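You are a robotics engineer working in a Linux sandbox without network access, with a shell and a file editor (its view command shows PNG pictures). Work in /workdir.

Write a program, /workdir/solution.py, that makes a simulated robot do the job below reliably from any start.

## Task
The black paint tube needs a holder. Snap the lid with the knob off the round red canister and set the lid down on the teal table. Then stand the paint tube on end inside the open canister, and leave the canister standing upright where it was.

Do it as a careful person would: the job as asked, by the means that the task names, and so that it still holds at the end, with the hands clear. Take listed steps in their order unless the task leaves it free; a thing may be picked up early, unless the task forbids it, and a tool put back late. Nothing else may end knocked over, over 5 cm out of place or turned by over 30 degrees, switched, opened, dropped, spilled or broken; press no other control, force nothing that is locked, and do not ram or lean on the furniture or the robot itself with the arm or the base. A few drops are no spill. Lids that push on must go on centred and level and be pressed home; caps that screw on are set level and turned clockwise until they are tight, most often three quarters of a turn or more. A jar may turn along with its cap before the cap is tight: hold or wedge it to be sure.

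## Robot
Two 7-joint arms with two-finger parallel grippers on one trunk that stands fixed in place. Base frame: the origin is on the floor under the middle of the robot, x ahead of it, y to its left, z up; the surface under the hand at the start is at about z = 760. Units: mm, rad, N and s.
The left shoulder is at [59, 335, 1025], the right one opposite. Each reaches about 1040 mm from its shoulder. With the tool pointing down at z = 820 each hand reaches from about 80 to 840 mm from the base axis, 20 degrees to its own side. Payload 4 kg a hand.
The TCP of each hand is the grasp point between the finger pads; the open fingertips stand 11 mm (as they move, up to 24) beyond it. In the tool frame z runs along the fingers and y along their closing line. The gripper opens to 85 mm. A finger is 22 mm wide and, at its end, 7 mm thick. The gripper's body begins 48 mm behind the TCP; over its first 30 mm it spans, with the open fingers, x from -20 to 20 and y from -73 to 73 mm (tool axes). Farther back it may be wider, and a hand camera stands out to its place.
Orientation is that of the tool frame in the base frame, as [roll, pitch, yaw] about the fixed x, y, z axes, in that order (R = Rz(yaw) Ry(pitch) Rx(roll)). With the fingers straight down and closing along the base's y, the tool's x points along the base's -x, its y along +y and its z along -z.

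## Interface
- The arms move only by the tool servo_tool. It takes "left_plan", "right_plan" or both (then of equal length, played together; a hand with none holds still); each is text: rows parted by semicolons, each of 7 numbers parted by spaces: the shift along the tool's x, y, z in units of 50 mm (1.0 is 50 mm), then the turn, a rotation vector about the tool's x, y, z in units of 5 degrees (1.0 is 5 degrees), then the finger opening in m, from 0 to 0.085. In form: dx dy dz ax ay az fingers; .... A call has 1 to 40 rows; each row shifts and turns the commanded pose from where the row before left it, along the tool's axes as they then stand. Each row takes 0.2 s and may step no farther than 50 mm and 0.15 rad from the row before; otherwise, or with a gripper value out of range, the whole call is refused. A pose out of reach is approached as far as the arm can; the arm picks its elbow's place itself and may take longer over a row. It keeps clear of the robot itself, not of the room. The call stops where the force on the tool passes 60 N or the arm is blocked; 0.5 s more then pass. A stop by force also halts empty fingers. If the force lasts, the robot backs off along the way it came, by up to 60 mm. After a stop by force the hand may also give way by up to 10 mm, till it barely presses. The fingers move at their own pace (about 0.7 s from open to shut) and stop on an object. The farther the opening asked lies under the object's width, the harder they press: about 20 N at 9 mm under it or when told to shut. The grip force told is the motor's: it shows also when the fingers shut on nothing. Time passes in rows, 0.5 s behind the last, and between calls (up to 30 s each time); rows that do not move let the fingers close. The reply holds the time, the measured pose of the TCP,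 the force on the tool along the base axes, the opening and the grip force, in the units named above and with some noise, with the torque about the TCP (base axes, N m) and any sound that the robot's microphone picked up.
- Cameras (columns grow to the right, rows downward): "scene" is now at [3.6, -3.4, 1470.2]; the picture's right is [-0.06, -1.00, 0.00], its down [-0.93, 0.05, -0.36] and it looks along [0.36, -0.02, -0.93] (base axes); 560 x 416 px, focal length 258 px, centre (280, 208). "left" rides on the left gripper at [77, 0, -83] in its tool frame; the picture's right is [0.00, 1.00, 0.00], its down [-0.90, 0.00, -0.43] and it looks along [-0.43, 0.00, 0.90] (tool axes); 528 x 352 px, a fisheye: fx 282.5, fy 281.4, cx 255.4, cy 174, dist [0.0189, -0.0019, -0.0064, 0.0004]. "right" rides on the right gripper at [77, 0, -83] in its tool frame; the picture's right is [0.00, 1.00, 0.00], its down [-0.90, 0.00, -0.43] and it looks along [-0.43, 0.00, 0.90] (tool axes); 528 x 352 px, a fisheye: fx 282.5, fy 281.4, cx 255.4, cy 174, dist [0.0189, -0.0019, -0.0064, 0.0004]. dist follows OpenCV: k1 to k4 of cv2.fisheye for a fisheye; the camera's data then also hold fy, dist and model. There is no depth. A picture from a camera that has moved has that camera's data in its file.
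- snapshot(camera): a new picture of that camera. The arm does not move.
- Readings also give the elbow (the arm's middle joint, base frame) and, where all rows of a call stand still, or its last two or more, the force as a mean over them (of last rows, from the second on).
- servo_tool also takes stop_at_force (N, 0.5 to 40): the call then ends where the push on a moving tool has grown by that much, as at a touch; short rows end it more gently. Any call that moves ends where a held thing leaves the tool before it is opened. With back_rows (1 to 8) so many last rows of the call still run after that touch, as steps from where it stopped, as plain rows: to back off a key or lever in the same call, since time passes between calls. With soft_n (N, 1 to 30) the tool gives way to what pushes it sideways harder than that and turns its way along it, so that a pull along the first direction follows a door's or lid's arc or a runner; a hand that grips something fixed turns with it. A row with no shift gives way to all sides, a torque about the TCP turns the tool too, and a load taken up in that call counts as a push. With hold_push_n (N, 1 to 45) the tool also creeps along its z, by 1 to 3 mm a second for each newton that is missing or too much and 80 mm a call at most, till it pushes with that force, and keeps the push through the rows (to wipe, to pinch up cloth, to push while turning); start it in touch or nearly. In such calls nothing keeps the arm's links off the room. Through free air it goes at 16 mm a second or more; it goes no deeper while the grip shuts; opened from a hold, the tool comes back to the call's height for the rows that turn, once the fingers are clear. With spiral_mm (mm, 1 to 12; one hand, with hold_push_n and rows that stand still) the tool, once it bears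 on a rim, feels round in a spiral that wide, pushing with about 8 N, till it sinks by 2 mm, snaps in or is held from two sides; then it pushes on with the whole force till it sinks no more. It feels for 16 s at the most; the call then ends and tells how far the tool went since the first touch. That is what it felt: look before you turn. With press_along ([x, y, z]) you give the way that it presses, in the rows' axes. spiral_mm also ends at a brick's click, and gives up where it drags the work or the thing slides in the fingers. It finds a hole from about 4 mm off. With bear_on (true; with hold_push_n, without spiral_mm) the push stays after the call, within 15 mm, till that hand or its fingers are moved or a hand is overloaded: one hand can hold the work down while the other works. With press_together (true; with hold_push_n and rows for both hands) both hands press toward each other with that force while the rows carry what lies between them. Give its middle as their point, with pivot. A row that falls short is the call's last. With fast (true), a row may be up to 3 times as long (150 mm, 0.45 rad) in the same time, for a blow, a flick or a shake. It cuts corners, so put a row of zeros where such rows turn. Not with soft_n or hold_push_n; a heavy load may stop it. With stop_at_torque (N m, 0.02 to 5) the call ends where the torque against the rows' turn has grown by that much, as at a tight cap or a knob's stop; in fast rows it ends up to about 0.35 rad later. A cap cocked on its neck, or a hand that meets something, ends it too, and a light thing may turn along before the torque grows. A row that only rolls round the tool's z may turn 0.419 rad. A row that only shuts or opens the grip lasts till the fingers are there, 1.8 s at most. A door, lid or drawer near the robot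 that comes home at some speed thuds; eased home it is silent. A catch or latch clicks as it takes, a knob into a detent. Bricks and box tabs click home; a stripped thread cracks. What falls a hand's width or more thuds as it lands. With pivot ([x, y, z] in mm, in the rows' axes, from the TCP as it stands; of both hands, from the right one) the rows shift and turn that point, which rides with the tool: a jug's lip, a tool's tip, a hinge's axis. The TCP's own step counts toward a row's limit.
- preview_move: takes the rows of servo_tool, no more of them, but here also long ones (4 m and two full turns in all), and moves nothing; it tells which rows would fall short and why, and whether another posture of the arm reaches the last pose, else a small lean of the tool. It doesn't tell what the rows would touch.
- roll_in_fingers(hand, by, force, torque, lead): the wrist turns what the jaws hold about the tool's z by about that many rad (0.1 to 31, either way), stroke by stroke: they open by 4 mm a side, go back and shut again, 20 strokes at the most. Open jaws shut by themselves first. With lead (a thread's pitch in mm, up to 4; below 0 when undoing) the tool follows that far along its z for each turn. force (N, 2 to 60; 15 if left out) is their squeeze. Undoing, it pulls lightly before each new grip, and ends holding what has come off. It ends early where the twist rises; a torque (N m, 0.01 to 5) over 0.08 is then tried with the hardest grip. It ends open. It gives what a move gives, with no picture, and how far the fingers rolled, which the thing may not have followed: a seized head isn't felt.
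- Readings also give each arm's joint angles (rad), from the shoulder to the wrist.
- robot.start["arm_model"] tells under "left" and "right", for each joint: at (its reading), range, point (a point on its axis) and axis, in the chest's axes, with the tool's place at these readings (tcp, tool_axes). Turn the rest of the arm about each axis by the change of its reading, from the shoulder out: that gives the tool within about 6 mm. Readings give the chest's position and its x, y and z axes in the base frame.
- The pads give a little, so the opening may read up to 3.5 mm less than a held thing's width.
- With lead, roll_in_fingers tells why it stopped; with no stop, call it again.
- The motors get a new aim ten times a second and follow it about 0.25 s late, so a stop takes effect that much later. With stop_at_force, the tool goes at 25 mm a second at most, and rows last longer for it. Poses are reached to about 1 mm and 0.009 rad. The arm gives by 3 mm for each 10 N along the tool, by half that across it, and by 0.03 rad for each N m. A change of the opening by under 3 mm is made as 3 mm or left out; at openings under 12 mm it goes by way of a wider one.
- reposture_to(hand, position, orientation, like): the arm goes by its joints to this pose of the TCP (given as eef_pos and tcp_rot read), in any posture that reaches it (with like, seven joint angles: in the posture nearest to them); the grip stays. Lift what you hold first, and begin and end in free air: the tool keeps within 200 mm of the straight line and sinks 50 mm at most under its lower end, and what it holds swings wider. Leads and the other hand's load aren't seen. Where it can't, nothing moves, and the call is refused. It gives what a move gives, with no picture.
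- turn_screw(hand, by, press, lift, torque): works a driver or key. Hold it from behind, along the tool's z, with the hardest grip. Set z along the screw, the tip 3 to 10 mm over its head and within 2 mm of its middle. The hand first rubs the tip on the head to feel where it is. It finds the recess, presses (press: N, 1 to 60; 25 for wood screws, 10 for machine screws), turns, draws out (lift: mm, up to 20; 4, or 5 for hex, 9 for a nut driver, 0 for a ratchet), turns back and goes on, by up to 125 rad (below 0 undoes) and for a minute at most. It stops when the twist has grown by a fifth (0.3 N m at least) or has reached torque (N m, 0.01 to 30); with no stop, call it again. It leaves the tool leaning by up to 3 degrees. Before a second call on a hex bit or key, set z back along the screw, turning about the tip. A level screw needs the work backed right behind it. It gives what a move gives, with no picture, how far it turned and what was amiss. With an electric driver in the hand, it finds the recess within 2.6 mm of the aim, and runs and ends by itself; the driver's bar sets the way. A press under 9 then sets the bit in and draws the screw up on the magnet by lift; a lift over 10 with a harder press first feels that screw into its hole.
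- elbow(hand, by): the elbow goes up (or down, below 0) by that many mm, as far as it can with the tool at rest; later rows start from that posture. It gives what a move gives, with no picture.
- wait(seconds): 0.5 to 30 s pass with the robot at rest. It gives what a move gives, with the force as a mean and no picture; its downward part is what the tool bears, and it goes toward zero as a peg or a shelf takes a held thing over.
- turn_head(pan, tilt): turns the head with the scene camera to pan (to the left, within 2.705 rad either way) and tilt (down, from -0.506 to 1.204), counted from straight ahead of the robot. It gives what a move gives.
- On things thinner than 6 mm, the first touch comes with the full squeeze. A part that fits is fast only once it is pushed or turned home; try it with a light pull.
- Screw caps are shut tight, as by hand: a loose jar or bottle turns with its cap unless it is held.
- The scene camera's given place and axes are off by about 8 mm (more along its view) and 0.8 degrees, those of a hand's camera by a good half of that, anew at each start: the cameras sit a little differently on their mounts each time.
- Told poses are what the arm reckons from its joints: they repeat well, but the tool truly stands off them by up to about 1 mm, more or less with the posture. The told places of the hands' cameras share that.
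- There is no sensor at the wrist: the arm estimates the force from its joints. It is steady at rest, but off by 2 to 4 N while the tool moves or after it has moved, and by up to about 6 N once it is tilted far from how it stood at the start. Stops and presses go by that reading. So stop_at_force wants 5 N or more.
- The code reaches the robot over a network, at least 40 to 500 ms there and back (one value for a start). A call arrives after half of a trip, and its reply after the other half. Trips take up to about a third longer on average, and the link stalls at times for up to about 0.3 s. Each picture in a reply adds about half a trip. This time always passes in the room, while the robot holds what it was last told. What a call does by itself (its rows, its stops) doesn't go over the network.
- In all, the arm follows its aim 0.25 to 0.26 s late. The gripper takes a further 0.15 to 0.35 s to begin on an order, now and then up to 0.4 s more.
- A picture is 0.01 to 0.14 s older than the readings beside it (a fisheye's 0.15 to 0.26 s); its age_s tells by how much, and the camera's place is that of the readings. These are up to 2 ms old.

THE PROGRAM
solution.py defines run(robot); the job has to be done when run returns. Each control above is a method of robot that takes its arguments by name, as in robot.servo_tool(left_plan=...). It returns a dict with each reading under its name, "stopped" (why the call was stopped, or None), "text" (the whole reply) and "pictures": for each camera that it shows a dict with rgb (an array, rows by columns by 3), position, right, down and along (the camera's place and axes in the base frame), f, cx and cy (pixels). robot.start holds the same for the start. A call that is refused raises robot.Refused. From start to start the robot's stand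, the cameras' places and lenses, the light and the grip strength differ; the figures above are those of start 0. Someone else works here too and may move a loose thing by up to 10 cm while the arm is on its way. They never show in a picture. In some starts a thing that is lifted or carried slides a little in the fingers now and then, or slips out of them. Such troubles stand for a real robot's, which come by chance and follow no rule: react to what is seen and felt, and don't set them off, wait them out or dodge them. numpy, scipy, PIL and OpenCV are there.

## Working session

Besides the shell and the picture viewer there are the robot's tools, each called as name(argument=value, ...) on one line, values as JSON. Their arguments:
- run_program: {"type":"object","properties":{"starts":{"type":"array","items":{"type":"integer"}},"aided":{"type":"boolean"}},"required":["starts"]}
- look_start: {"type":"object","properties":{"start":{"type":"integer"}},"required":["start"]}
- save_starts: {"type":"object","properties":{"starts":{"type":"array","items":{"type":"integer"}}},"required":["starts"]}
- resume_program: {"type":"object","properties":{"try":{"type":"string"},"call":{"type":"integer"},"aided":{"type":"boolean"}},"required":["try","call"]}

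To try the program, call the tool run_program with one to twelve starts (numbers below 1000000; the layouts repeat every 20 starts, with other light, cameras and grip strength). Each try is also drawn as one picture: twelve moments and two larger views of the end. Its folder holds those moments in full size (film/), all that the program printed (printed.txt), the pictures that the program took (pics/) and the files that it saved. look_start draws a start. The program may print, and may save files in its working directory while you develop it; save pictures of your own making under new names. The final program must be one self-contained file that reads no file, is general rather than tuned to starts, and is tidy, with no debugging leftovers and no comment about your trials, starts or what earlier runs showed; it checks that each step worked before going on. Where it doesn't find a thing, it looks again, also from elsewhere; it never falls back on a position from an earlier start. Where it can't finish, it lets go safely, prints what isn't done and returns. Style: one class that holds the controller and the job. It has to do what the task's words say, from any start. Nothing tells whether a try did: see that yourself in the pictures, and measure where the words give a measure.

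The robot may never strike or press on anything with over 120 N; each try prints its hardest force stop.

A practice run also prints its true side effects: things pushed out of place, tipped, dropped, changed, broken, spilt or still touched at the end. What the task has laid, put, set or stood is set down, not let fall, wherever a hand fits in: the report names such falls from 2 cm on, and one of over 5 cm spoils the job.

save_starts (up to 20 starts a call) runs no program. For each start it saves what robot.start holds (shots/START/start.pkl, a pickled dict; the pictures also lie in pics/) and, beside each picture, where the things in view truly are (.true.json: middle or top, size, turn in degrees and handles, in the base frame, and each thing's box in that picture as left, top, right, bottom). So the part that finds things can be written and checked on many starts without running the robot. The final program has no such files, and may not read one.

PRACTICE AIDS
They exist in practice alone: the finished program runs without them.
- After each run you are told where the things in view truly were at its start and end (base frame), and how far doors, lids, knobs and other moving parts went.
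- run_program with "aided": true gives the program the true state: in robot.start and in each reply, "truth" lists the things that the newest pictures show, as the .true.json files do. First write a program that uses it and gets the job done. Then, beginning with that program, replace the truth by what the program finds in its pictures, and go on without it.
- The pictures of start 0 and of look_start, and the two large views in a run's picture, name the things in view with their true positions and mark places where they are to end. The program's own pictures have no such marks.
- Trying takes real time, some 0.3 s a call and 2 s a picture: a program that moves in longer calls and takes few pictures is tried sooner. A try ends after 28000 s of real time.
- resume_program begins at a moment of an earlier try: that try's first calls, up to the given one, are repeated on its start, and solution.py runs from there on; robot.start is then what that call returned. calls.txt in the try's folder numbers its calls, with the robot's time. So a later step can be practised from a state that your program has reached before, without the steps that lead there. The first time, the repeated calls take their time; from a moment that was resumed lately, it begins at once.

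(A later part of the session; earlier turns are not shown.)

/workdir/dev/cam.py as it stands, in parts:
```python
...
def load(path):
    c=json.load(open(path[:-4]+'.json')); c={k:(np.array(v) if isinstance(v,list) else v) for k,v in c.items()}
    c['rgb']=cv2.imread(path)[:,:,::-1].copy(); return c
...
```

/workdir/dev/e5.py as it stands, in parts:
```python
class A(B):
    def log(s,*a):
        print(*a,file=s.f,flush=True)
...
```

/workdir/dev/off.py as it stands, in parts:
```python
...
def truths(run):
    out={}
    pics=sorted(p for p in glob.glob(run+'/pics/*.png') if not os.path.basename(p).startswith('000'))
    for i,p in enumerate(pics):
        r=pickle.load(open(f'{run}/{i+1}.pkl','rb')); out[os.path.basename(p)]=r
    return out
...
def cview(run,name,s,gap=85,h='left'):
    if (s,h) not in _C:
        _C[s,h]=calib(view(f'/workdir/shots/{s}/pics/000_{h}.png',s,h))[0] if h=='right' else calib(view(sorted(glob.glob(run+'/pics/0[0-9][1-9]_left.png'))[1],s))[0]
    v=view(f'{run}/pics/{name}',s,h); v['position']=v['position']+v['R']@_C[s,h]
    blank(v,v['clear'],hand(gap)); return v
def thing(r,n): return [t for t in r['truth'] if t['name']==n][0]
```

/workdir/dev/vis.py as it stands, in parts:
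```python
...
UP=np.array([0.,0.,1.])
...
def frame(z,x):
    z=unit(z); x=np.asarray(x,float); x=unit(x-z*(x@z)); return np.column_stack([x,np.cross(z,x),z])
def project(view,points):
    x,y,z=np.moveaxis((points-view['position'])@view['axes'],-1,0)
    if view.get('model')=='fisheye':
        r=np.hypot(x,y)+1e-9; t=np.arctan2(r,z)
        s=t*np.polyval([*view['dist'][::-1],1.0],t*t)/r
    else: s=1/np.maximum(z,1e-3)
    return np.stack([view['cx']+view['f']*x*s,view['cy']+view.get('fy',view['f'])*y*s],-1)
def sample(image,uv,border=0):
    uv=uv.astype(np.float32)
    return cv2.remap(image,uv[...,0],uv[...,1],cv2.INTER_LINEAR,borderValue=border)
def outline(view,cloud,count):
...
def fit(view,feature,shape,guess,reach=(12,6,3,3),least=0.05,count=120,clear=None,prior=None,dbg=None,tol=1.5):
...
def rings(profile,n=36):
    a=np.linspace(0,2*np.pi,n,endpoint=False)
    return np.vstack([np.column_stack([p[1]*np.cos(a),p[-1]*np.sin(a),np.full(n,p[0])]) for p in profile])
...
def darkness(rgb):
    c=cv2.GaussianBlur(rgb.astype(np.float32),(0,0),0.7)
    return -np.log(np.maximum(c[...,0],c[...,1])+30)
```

View /workdir/v/m.png

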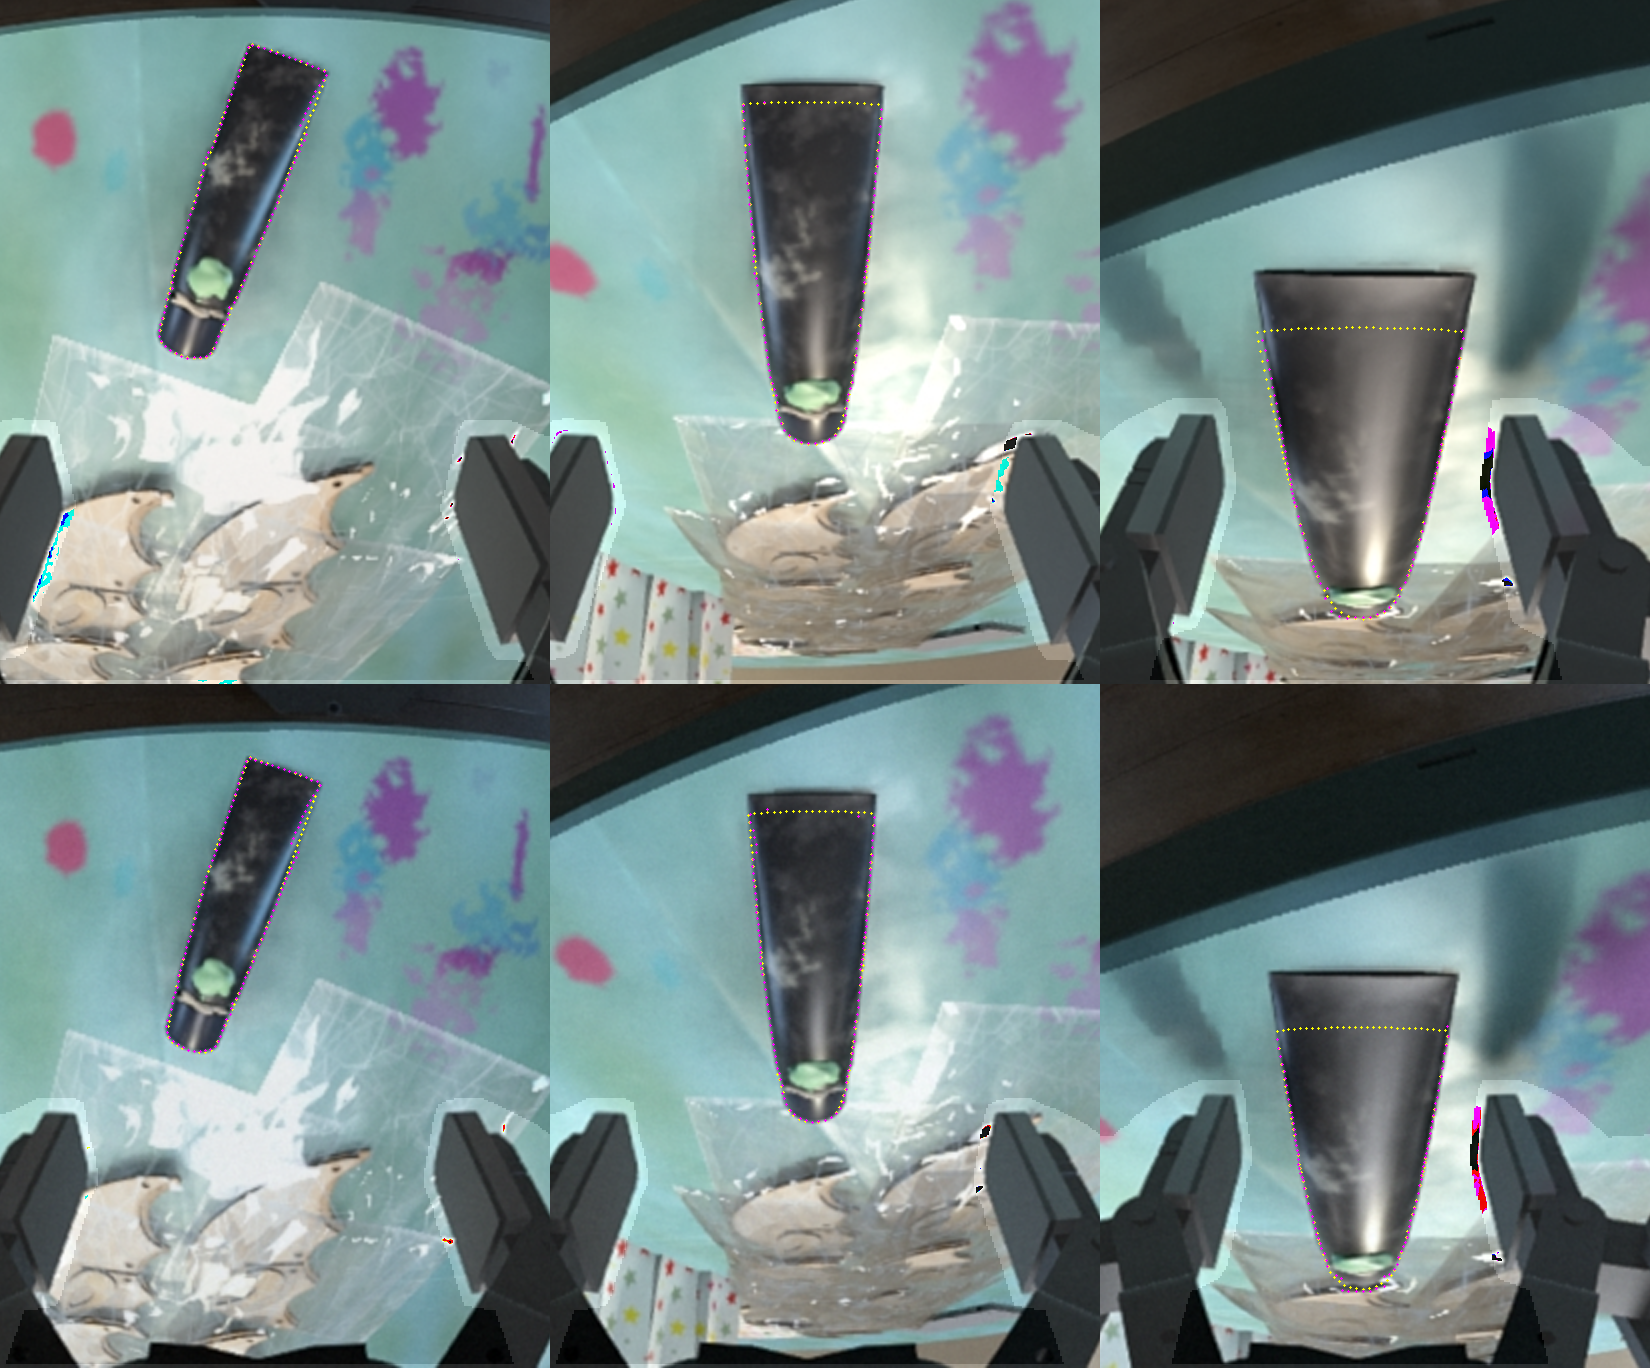

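```bash
cd /workdir && cat > dev/t4.py <<'EOF'
from off import *
np.set_printoptions(precision=1)
def ring(u,x0,rx,ry):
    return rings([(u,rx,ry)],24)+[x0,0,0]
def tube(p): return np.vstack([ring(p[0],p[1],1,p[2]),ring(-10,p[3],p[4],p[5]),ring(p[6],p[7],p[8],p[9]),ring(p[10],p[11],p[12],p[12])])
P0=np.array([-69.5,-7,17.5, -3,9,17, 48,0,15.5,14.7, 69.5,0,13])
def multi(views,x,prior):
    for r in (12,6,3,3):
        obs=[]
        for v,f,shape in views:
            d={}; fit(v,f,shape,x,reach=(r,),least=0.15,dbg=d,prior=lambda y:(y-x)*1e3)
            w,uv,n=outline(v,shape(x)[0],120); obs.append((v,shape,w,n,d))
        def miss(y): return np.concatenate([((project(v,w@shape(y)[0])-d['edge'])*n).sum(1)[d['use']] for v,shape,w,n,d in obs]+[prior(y)])
        x=least_squares(miss,x,loss='cauchy',f_scale=max(1,r/3)).x
    return x,obs
for s in range(5,13):
    run=f'runs/011_start{s}'; T=truths(run); names=list(T)
    t=thing(T[names[1]],'paint tube')
    def shape(x):
        h=np.radians(x[2]); R=frame([np.cos(h),np.sin(h),0],UP)
        return [tube(x[3:])@R.T+[x[0],x[1],775]]
    views=[]
    for k,gap in((1,85),(2,85),(8,85),(9,85),(10,60)):
        v=cview(run,names[k],s,gap); views.append((v,darkness(v['rgb']),shape))
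    x0=np.r_[t['centre'][:2],t['yaw']-180,P0]
    x,obs=multi(views,x0,lambda x:(x-x0)*np.r_[1,1,.3,[.2]*13])
    print(s,(x-x0)[:3],x[3:],[round((np.abs(o[4]['e'])<1.5).mean(),2) for o in obs])
ims=[]
for s in (5,9,10,11):
    run=f'runs/011_start{s}'; T=truths(run); names=list(T)
    for k in (15,17):
        im=cv2.imread(f'{run}/pics/{names[k]}'); ims.append(cv2.resize(im[110:310,200:320],None,fx=3.5,fy=3.5,interpolation=cv2.INTER_CUBIC))
im=np.vstack([np.hstack(ims[::2]),np.hstack(ims[1::2])]); cv2.imwrite('v/m.png',(255*(im[:700]/255.)**0.6).astype(np.uint8))
EOF
python3 dev/t4.py
```

```text
5 [ 0.4  0.2 -0.6] [-69.7 -14.8  18.1  -9.3  15.2  17.8  56.   -0.3  32.9  12.9  70.1  -2.   12. ] [np.float64(0.65), np.float64(0.56), np.float64(0.76), np.float64(0.84), np.float64(0.87)]
6 [11.2 -2.7 -0.3] [-79.7 -15.9  18.4  -2.5  16.1  16.2  26.1  -8.4  15.5  16.8  56.9   0.3  13.2] [np.float64(0.75), np.float64(0.74), np.float64(0.72), np.float64(0.98), np.float64(0.92)]
7 [ 0.1 -0.  -1.5] [-69.2 -16.2  18.4 -20.3  55.2  19.1 175.   -5.9   1.1   9.5  71.   -4.3  13. ] [np.float64(0.67), np.float64(0.73), np.float64(0.35), np.float64(0.89), np.float64(0.65)]
8 [18.  -4.   0.5] [-86.8 -13.6  17.2  -7.6  13.2  17.5  32.   -7.   25.5  14.6  49.7   0.4  13.6] [np.float64(0.69), np.float64(0.8), np.float64(0.91), np.float64(0.69), np.float64(0.54)]
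9 [24.1 -8.1  0. ] [-93.  -16.3  18.4  -2.7   9.   16.8 -21.3  -8.4  16.7  18.   45.   -1.2  13.8] [np.float64(0.85), np.float64(0.75), np.float64(0.93), np.float64(0.98), np.float64(0.89)]
10 [-0.1 -0.8 -0.5] [-71.5 -13.4  17.9  -2.5   9.   16.5  33.3  -3.8  20.8  16.   65.4   0.3  12.8] [np.float64(0.78), np.float64(0.83), np.float64(0.88), np.float64(0.94), np.float64(0.92)]
11 [ 9.1 -3.3 -0.4] [-78.1 -15.7  18.3  -6.8 -18.2  17.4  19.9  -5.7  24.7  16.3  58.6   1.6  13.2] [np.float64(0.61), np.float64(0.7), np.float64(0.92), np.float64(0.97), np.float64(0.93)]
12 [ 0.1  0.2 -0.1] [-69.7 -13.5  17.7  -5.2   3.7  17.3  28.5  -4.8  24.   16.   67.8   0.1  13. ] [np.float64(0.83), np.float64(0.8), np.float64(0.9), np.float64(0.97), np.float64(0.87)]
```

View /workdir/v/m.png

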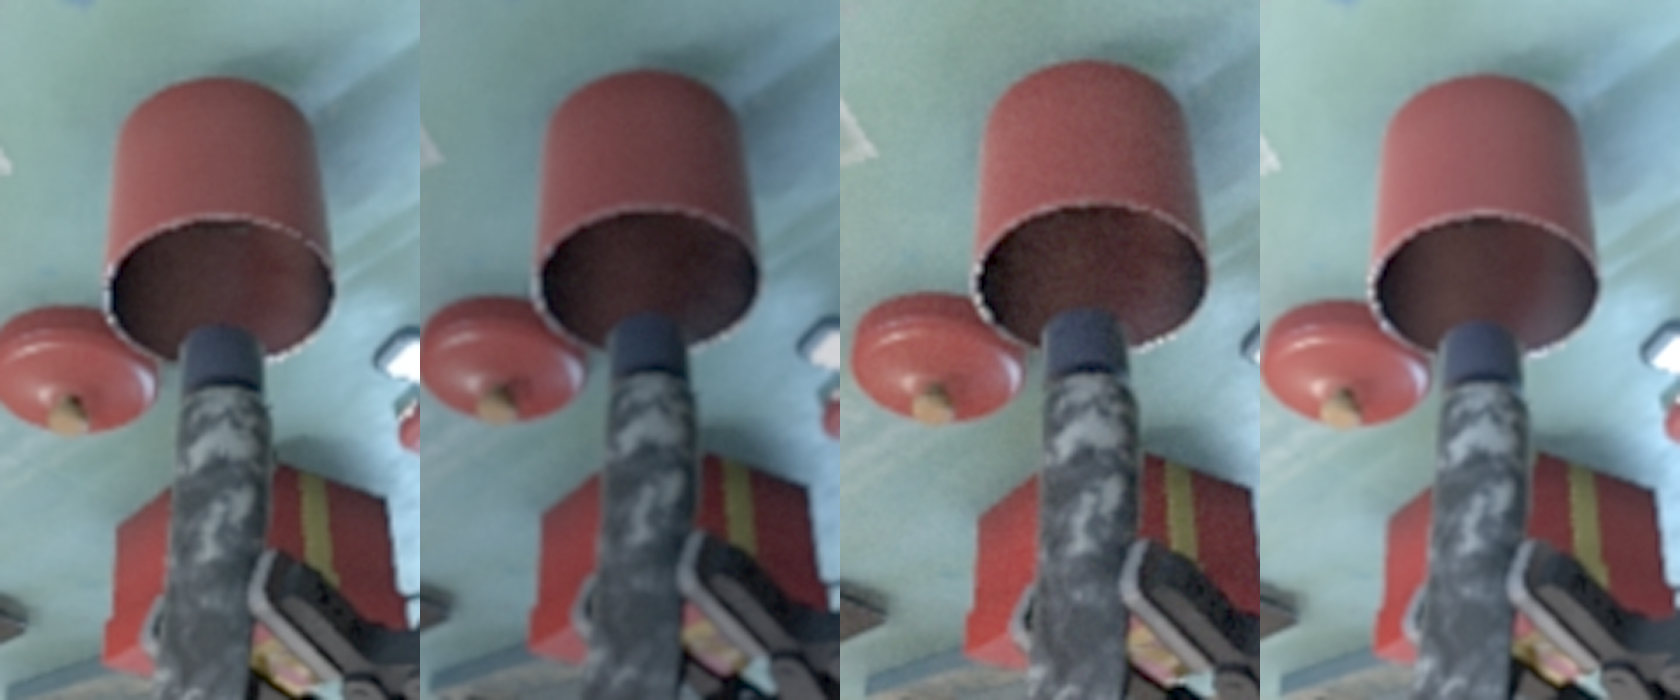

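```bash
cd /workdir && cat > dev/t5.py <<'EOF'
from off import *
rows=[]
for s in (5,6,7,10,12):
    run=f'runs/011_start{s}'; T=truths(run); names=list(T); ims=[]
    for k in (11,12,13,14,16,18):
        im=cv2.imread(f'{run}/pics/{names[k]}'); t=thing(T[names[k]],'paint tube')
        im=cv2.resize(im[120:340,180:330],None,fx=1.5,fy=1.5,interpolation=cv2.INTER_CUBIC); im=(255*(im/255.)**0.75).astype(np.uint8)
        cv2.putText(im,f"{s} {names[k][:3]} {t['tilt']} {t['yaw']:.0f}",(3,14),0,0.5,(0,255,255),1); ims.append(im)
    rows.append(np.hstack(ims))
cv2.imwrite('v/m.png',np.vstack(rows))
EOF
python3 dev/t5.py
```

```text
(no output)
```

View /workdir/v/m.png

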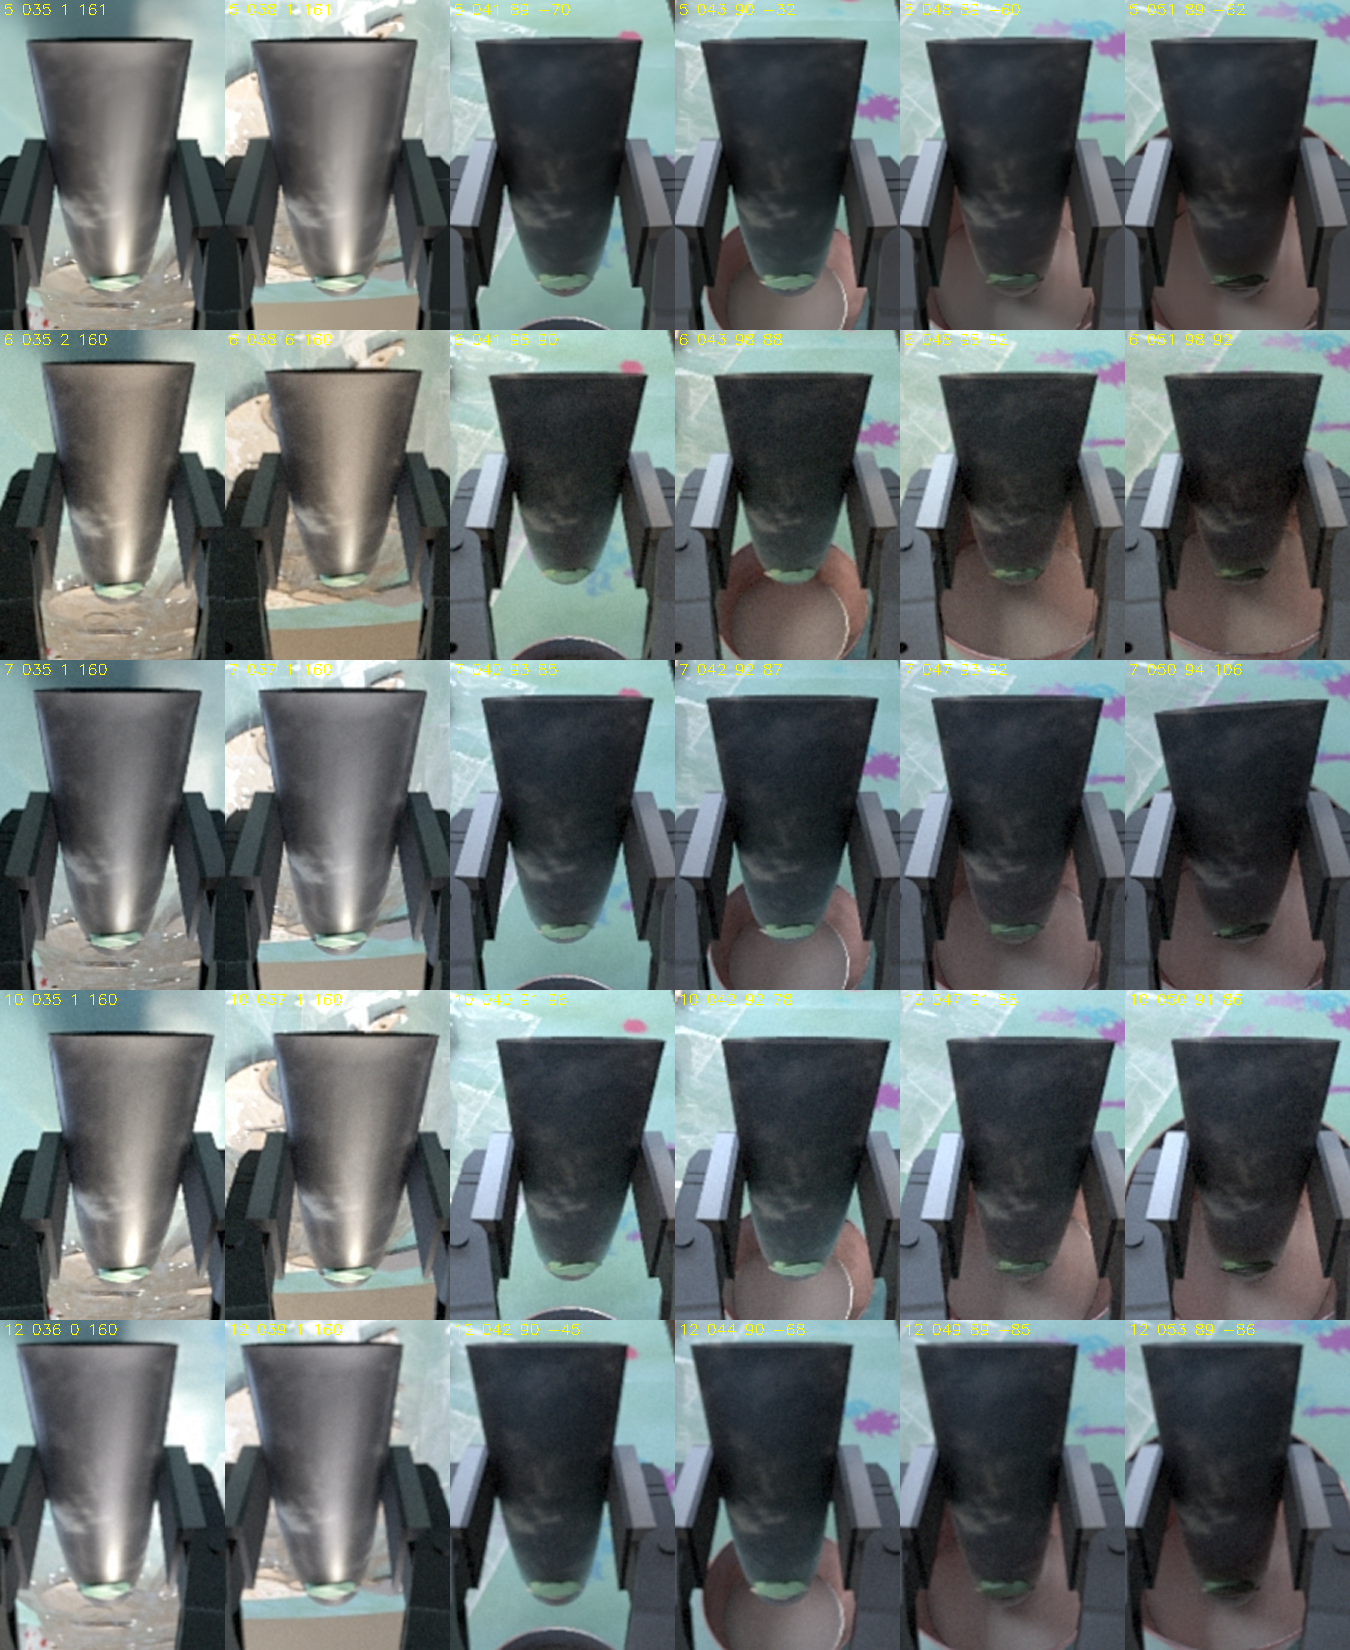

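```bash
cd /workdir && cat > dev/t6.py <<'EOF'
from off import *
np.set_printoptions(precision=1)
def ring(u,x0,rx,ry):
    return rings([(u,rx,ry)],24)+[x0,0,0]
def tube(p): return np.vstack([ring(p[0],p[1],1,p[2]),ring(-10,p[3],p[4],p[5]),ring(42,p[6],p[7],p[8]),ring(p[9],p[10],p[11],p[11])])
P0=np.array([-69.5,-14,18, -4,10.5,17, 0,15,15, 69.5,0,13])
views=[]
for s in range(5,13):
    run=f'runs/011_start{s}'; T=truths(run); names=list(T)
    t=thing(T[names[1]],'paint tube')
    h=np.radians(t['yaw']-180); R=frame([np.cos(h),np.sin(h),0],UP)
    for k,gap in((8,85),(9,85),(10,60)):
        v=cview(run,names[k],s,gap); views.append((v,darkness(v['rgb']),R,np.array(t['centre'])))
x=np.r_[P0,np.zeros(3*len(views))]
def shp(i):
    v,f,R,c=views[i]
    return lambda y:[tube(y[:12])@R.T+c+y[12+3*i:15+3*i]]
for r in (12,6,3,3):
    obs=[]
    for i,(v,f,R,c) in enumerate(views):
        d={}; y=np.r_[x[:12],x[12+3*i:15+3*i]]
        fit(v,f,lambda z:[shp(i)(x)[0]+z],np.zeros(3),reach=(r,),least=0.15,dbg=d)
        w,uv,n=outline(v,shp(i)(x)[0],120); obs.append((v,shp(i),w,n,d))
    def miss(y): return np.concatenate([((project(v,w@shape(y)[0])-d['edge'])*n).sum(1)[d['use']] for v,shape,w,n,d in obs])
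    f=lambda y:np.r_[(lambda e:np.sign(e)*np.sqrt(np.log1p((e/max(1,r/3))**2)))(miss(y)),(y[:12]-P0)*1.0,y[12:]*2]
    x=least_squares(f,x,max_nfev=6).x
    print(x[:12],(np.abs(miss(x))<1.5).mean())
print(x[12:].reshape(-1,9))
EOF
time python3 dev/t6.py
```

```text
[-69.4 -14.4  17.7  -3.7  10.4  16.7  -0.2  14.8  15.2  69.3  -0.6  12.8] 0.8288695652173913
[-69.3 -14.7  17.9  -4.9   9.9  17.1  -0.2  14.7  15.2  68.1   0.9  13. ] 0.8859434949424485
[-69.3 -14.6  18.   -6.1  10.1  17.3   0.   14.8  15.2  67.9   0.8  13.1] 0.928921568627451
[-69.3 -14.6  18.1  -6.2   9.7  17.3   0.   14.8  15.2  67.9   0.8  13.1] 0.9376968848442422
[[-0.3 -0.9 -0.3 -0.4  0.8 -0.6  0.1  0.8  0. ]
 [ 0.1  0.1 -0.3  1.3  1.1 -0.1  0.4  1.6 -0.2]
 [ 0.  -1.9 -0.1 -0.1  0.3 -0.3 -0.2  1.8 -0.4]
 [ 1.4  2.  -0.1  0.8  2.5  0.4  1.1  0.5  1.1]
 [ 1.3 -0.1  0.4  0.3  0.4 -0.2  0.1  0.6  0. ]
 [-1.7 -0.7 -0.1 -1.2  0.  -0.8 -0.5 -0.1 -0.4]
 [ 0.7 -0.7  0.   0.1  0.4  0.8 -0.5  0.4  0.5]
 [-0.   0.6  0.   0.1  0.3 -0.4  0.3 -0.   0.5]]
real	0m7.945s
user	0m10.274s
sys	0m0.116s
```

```bash
cd /workdir && python3 - <<'EOF'
import sys; sys.path.insert(0,'dev')
from off import *
L=[];Rr=[]
for s in range(40):
    D=pickle.load(open(f'shots/{s}/start.pkl','rb')); L.append(D['left_eef_pos']); Rr.append(D['right_eef_pos'])
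print(np.min(L,0),np.max(L,0),np.min(Rr,0),np.max(Rr,0)); print(np.array(D['arm_model']['left']['range']).round(2).tolist())
X,Y=np.meshgrid(np.arange(150,850,4.),np.arange(-300,450,4.),indexing='ij')
rows=[]
for s in (5,6,7,8,9,12):
    run=f'runs/011_start{s}'; T=truths(run); names=list(T)
    v=cview(run,names[1],s)
    uv=project(v,np.dstack([X,Y,0*X+760])); c=cv2.GaussianBlur(v['rgb'].astype(np.float32),(0,0),1.0)
    m=sample(c,uv); cl=sample(v['clear'],uv)>.99
    teal=(m[...,1]-m[...,0])/(m[...,1]+m[...,0]+30)
    lum=np.log(c[...,0]+30); g=np.abs(lum-cv2.GaussianBlur(lum,(0,0),2.5)); g=sample(g,uv)
    a=np.clip(m[...,::-1],0,255).astype(np.uint8)
    b=cv2.applyColorMap(np.clip(teal*1000,0,255).astype(np.uint8),cv2.COLORMAP_JET); b[~cl]=0
    d=cv2.applyColorMap(np.clip(g*4000,0,255).astype(np.uint8),cv2.COLORMAP_JET); d[~cl]=0
    rows.append(np.vstack([a,b,d]))
cv2.imwrite('v/m.png',cv2.resize(np.hstack(rows),None,fx=1.5,fy=1.5))
EOF
```

```text
[ 394.3  148.  1017.8] [ 541.1  372.7 1117. ] [ 417.  -257.2 1016.2] [ 532.7  -78.1 1124.2]
[[-3.05, 3.05], [-2.2, 2.2], [-3.05, 3.05], [0.03, 2.53], [-3.05, 3.05], [-2.04, 2.04], [-3.05, 3.05]]
```

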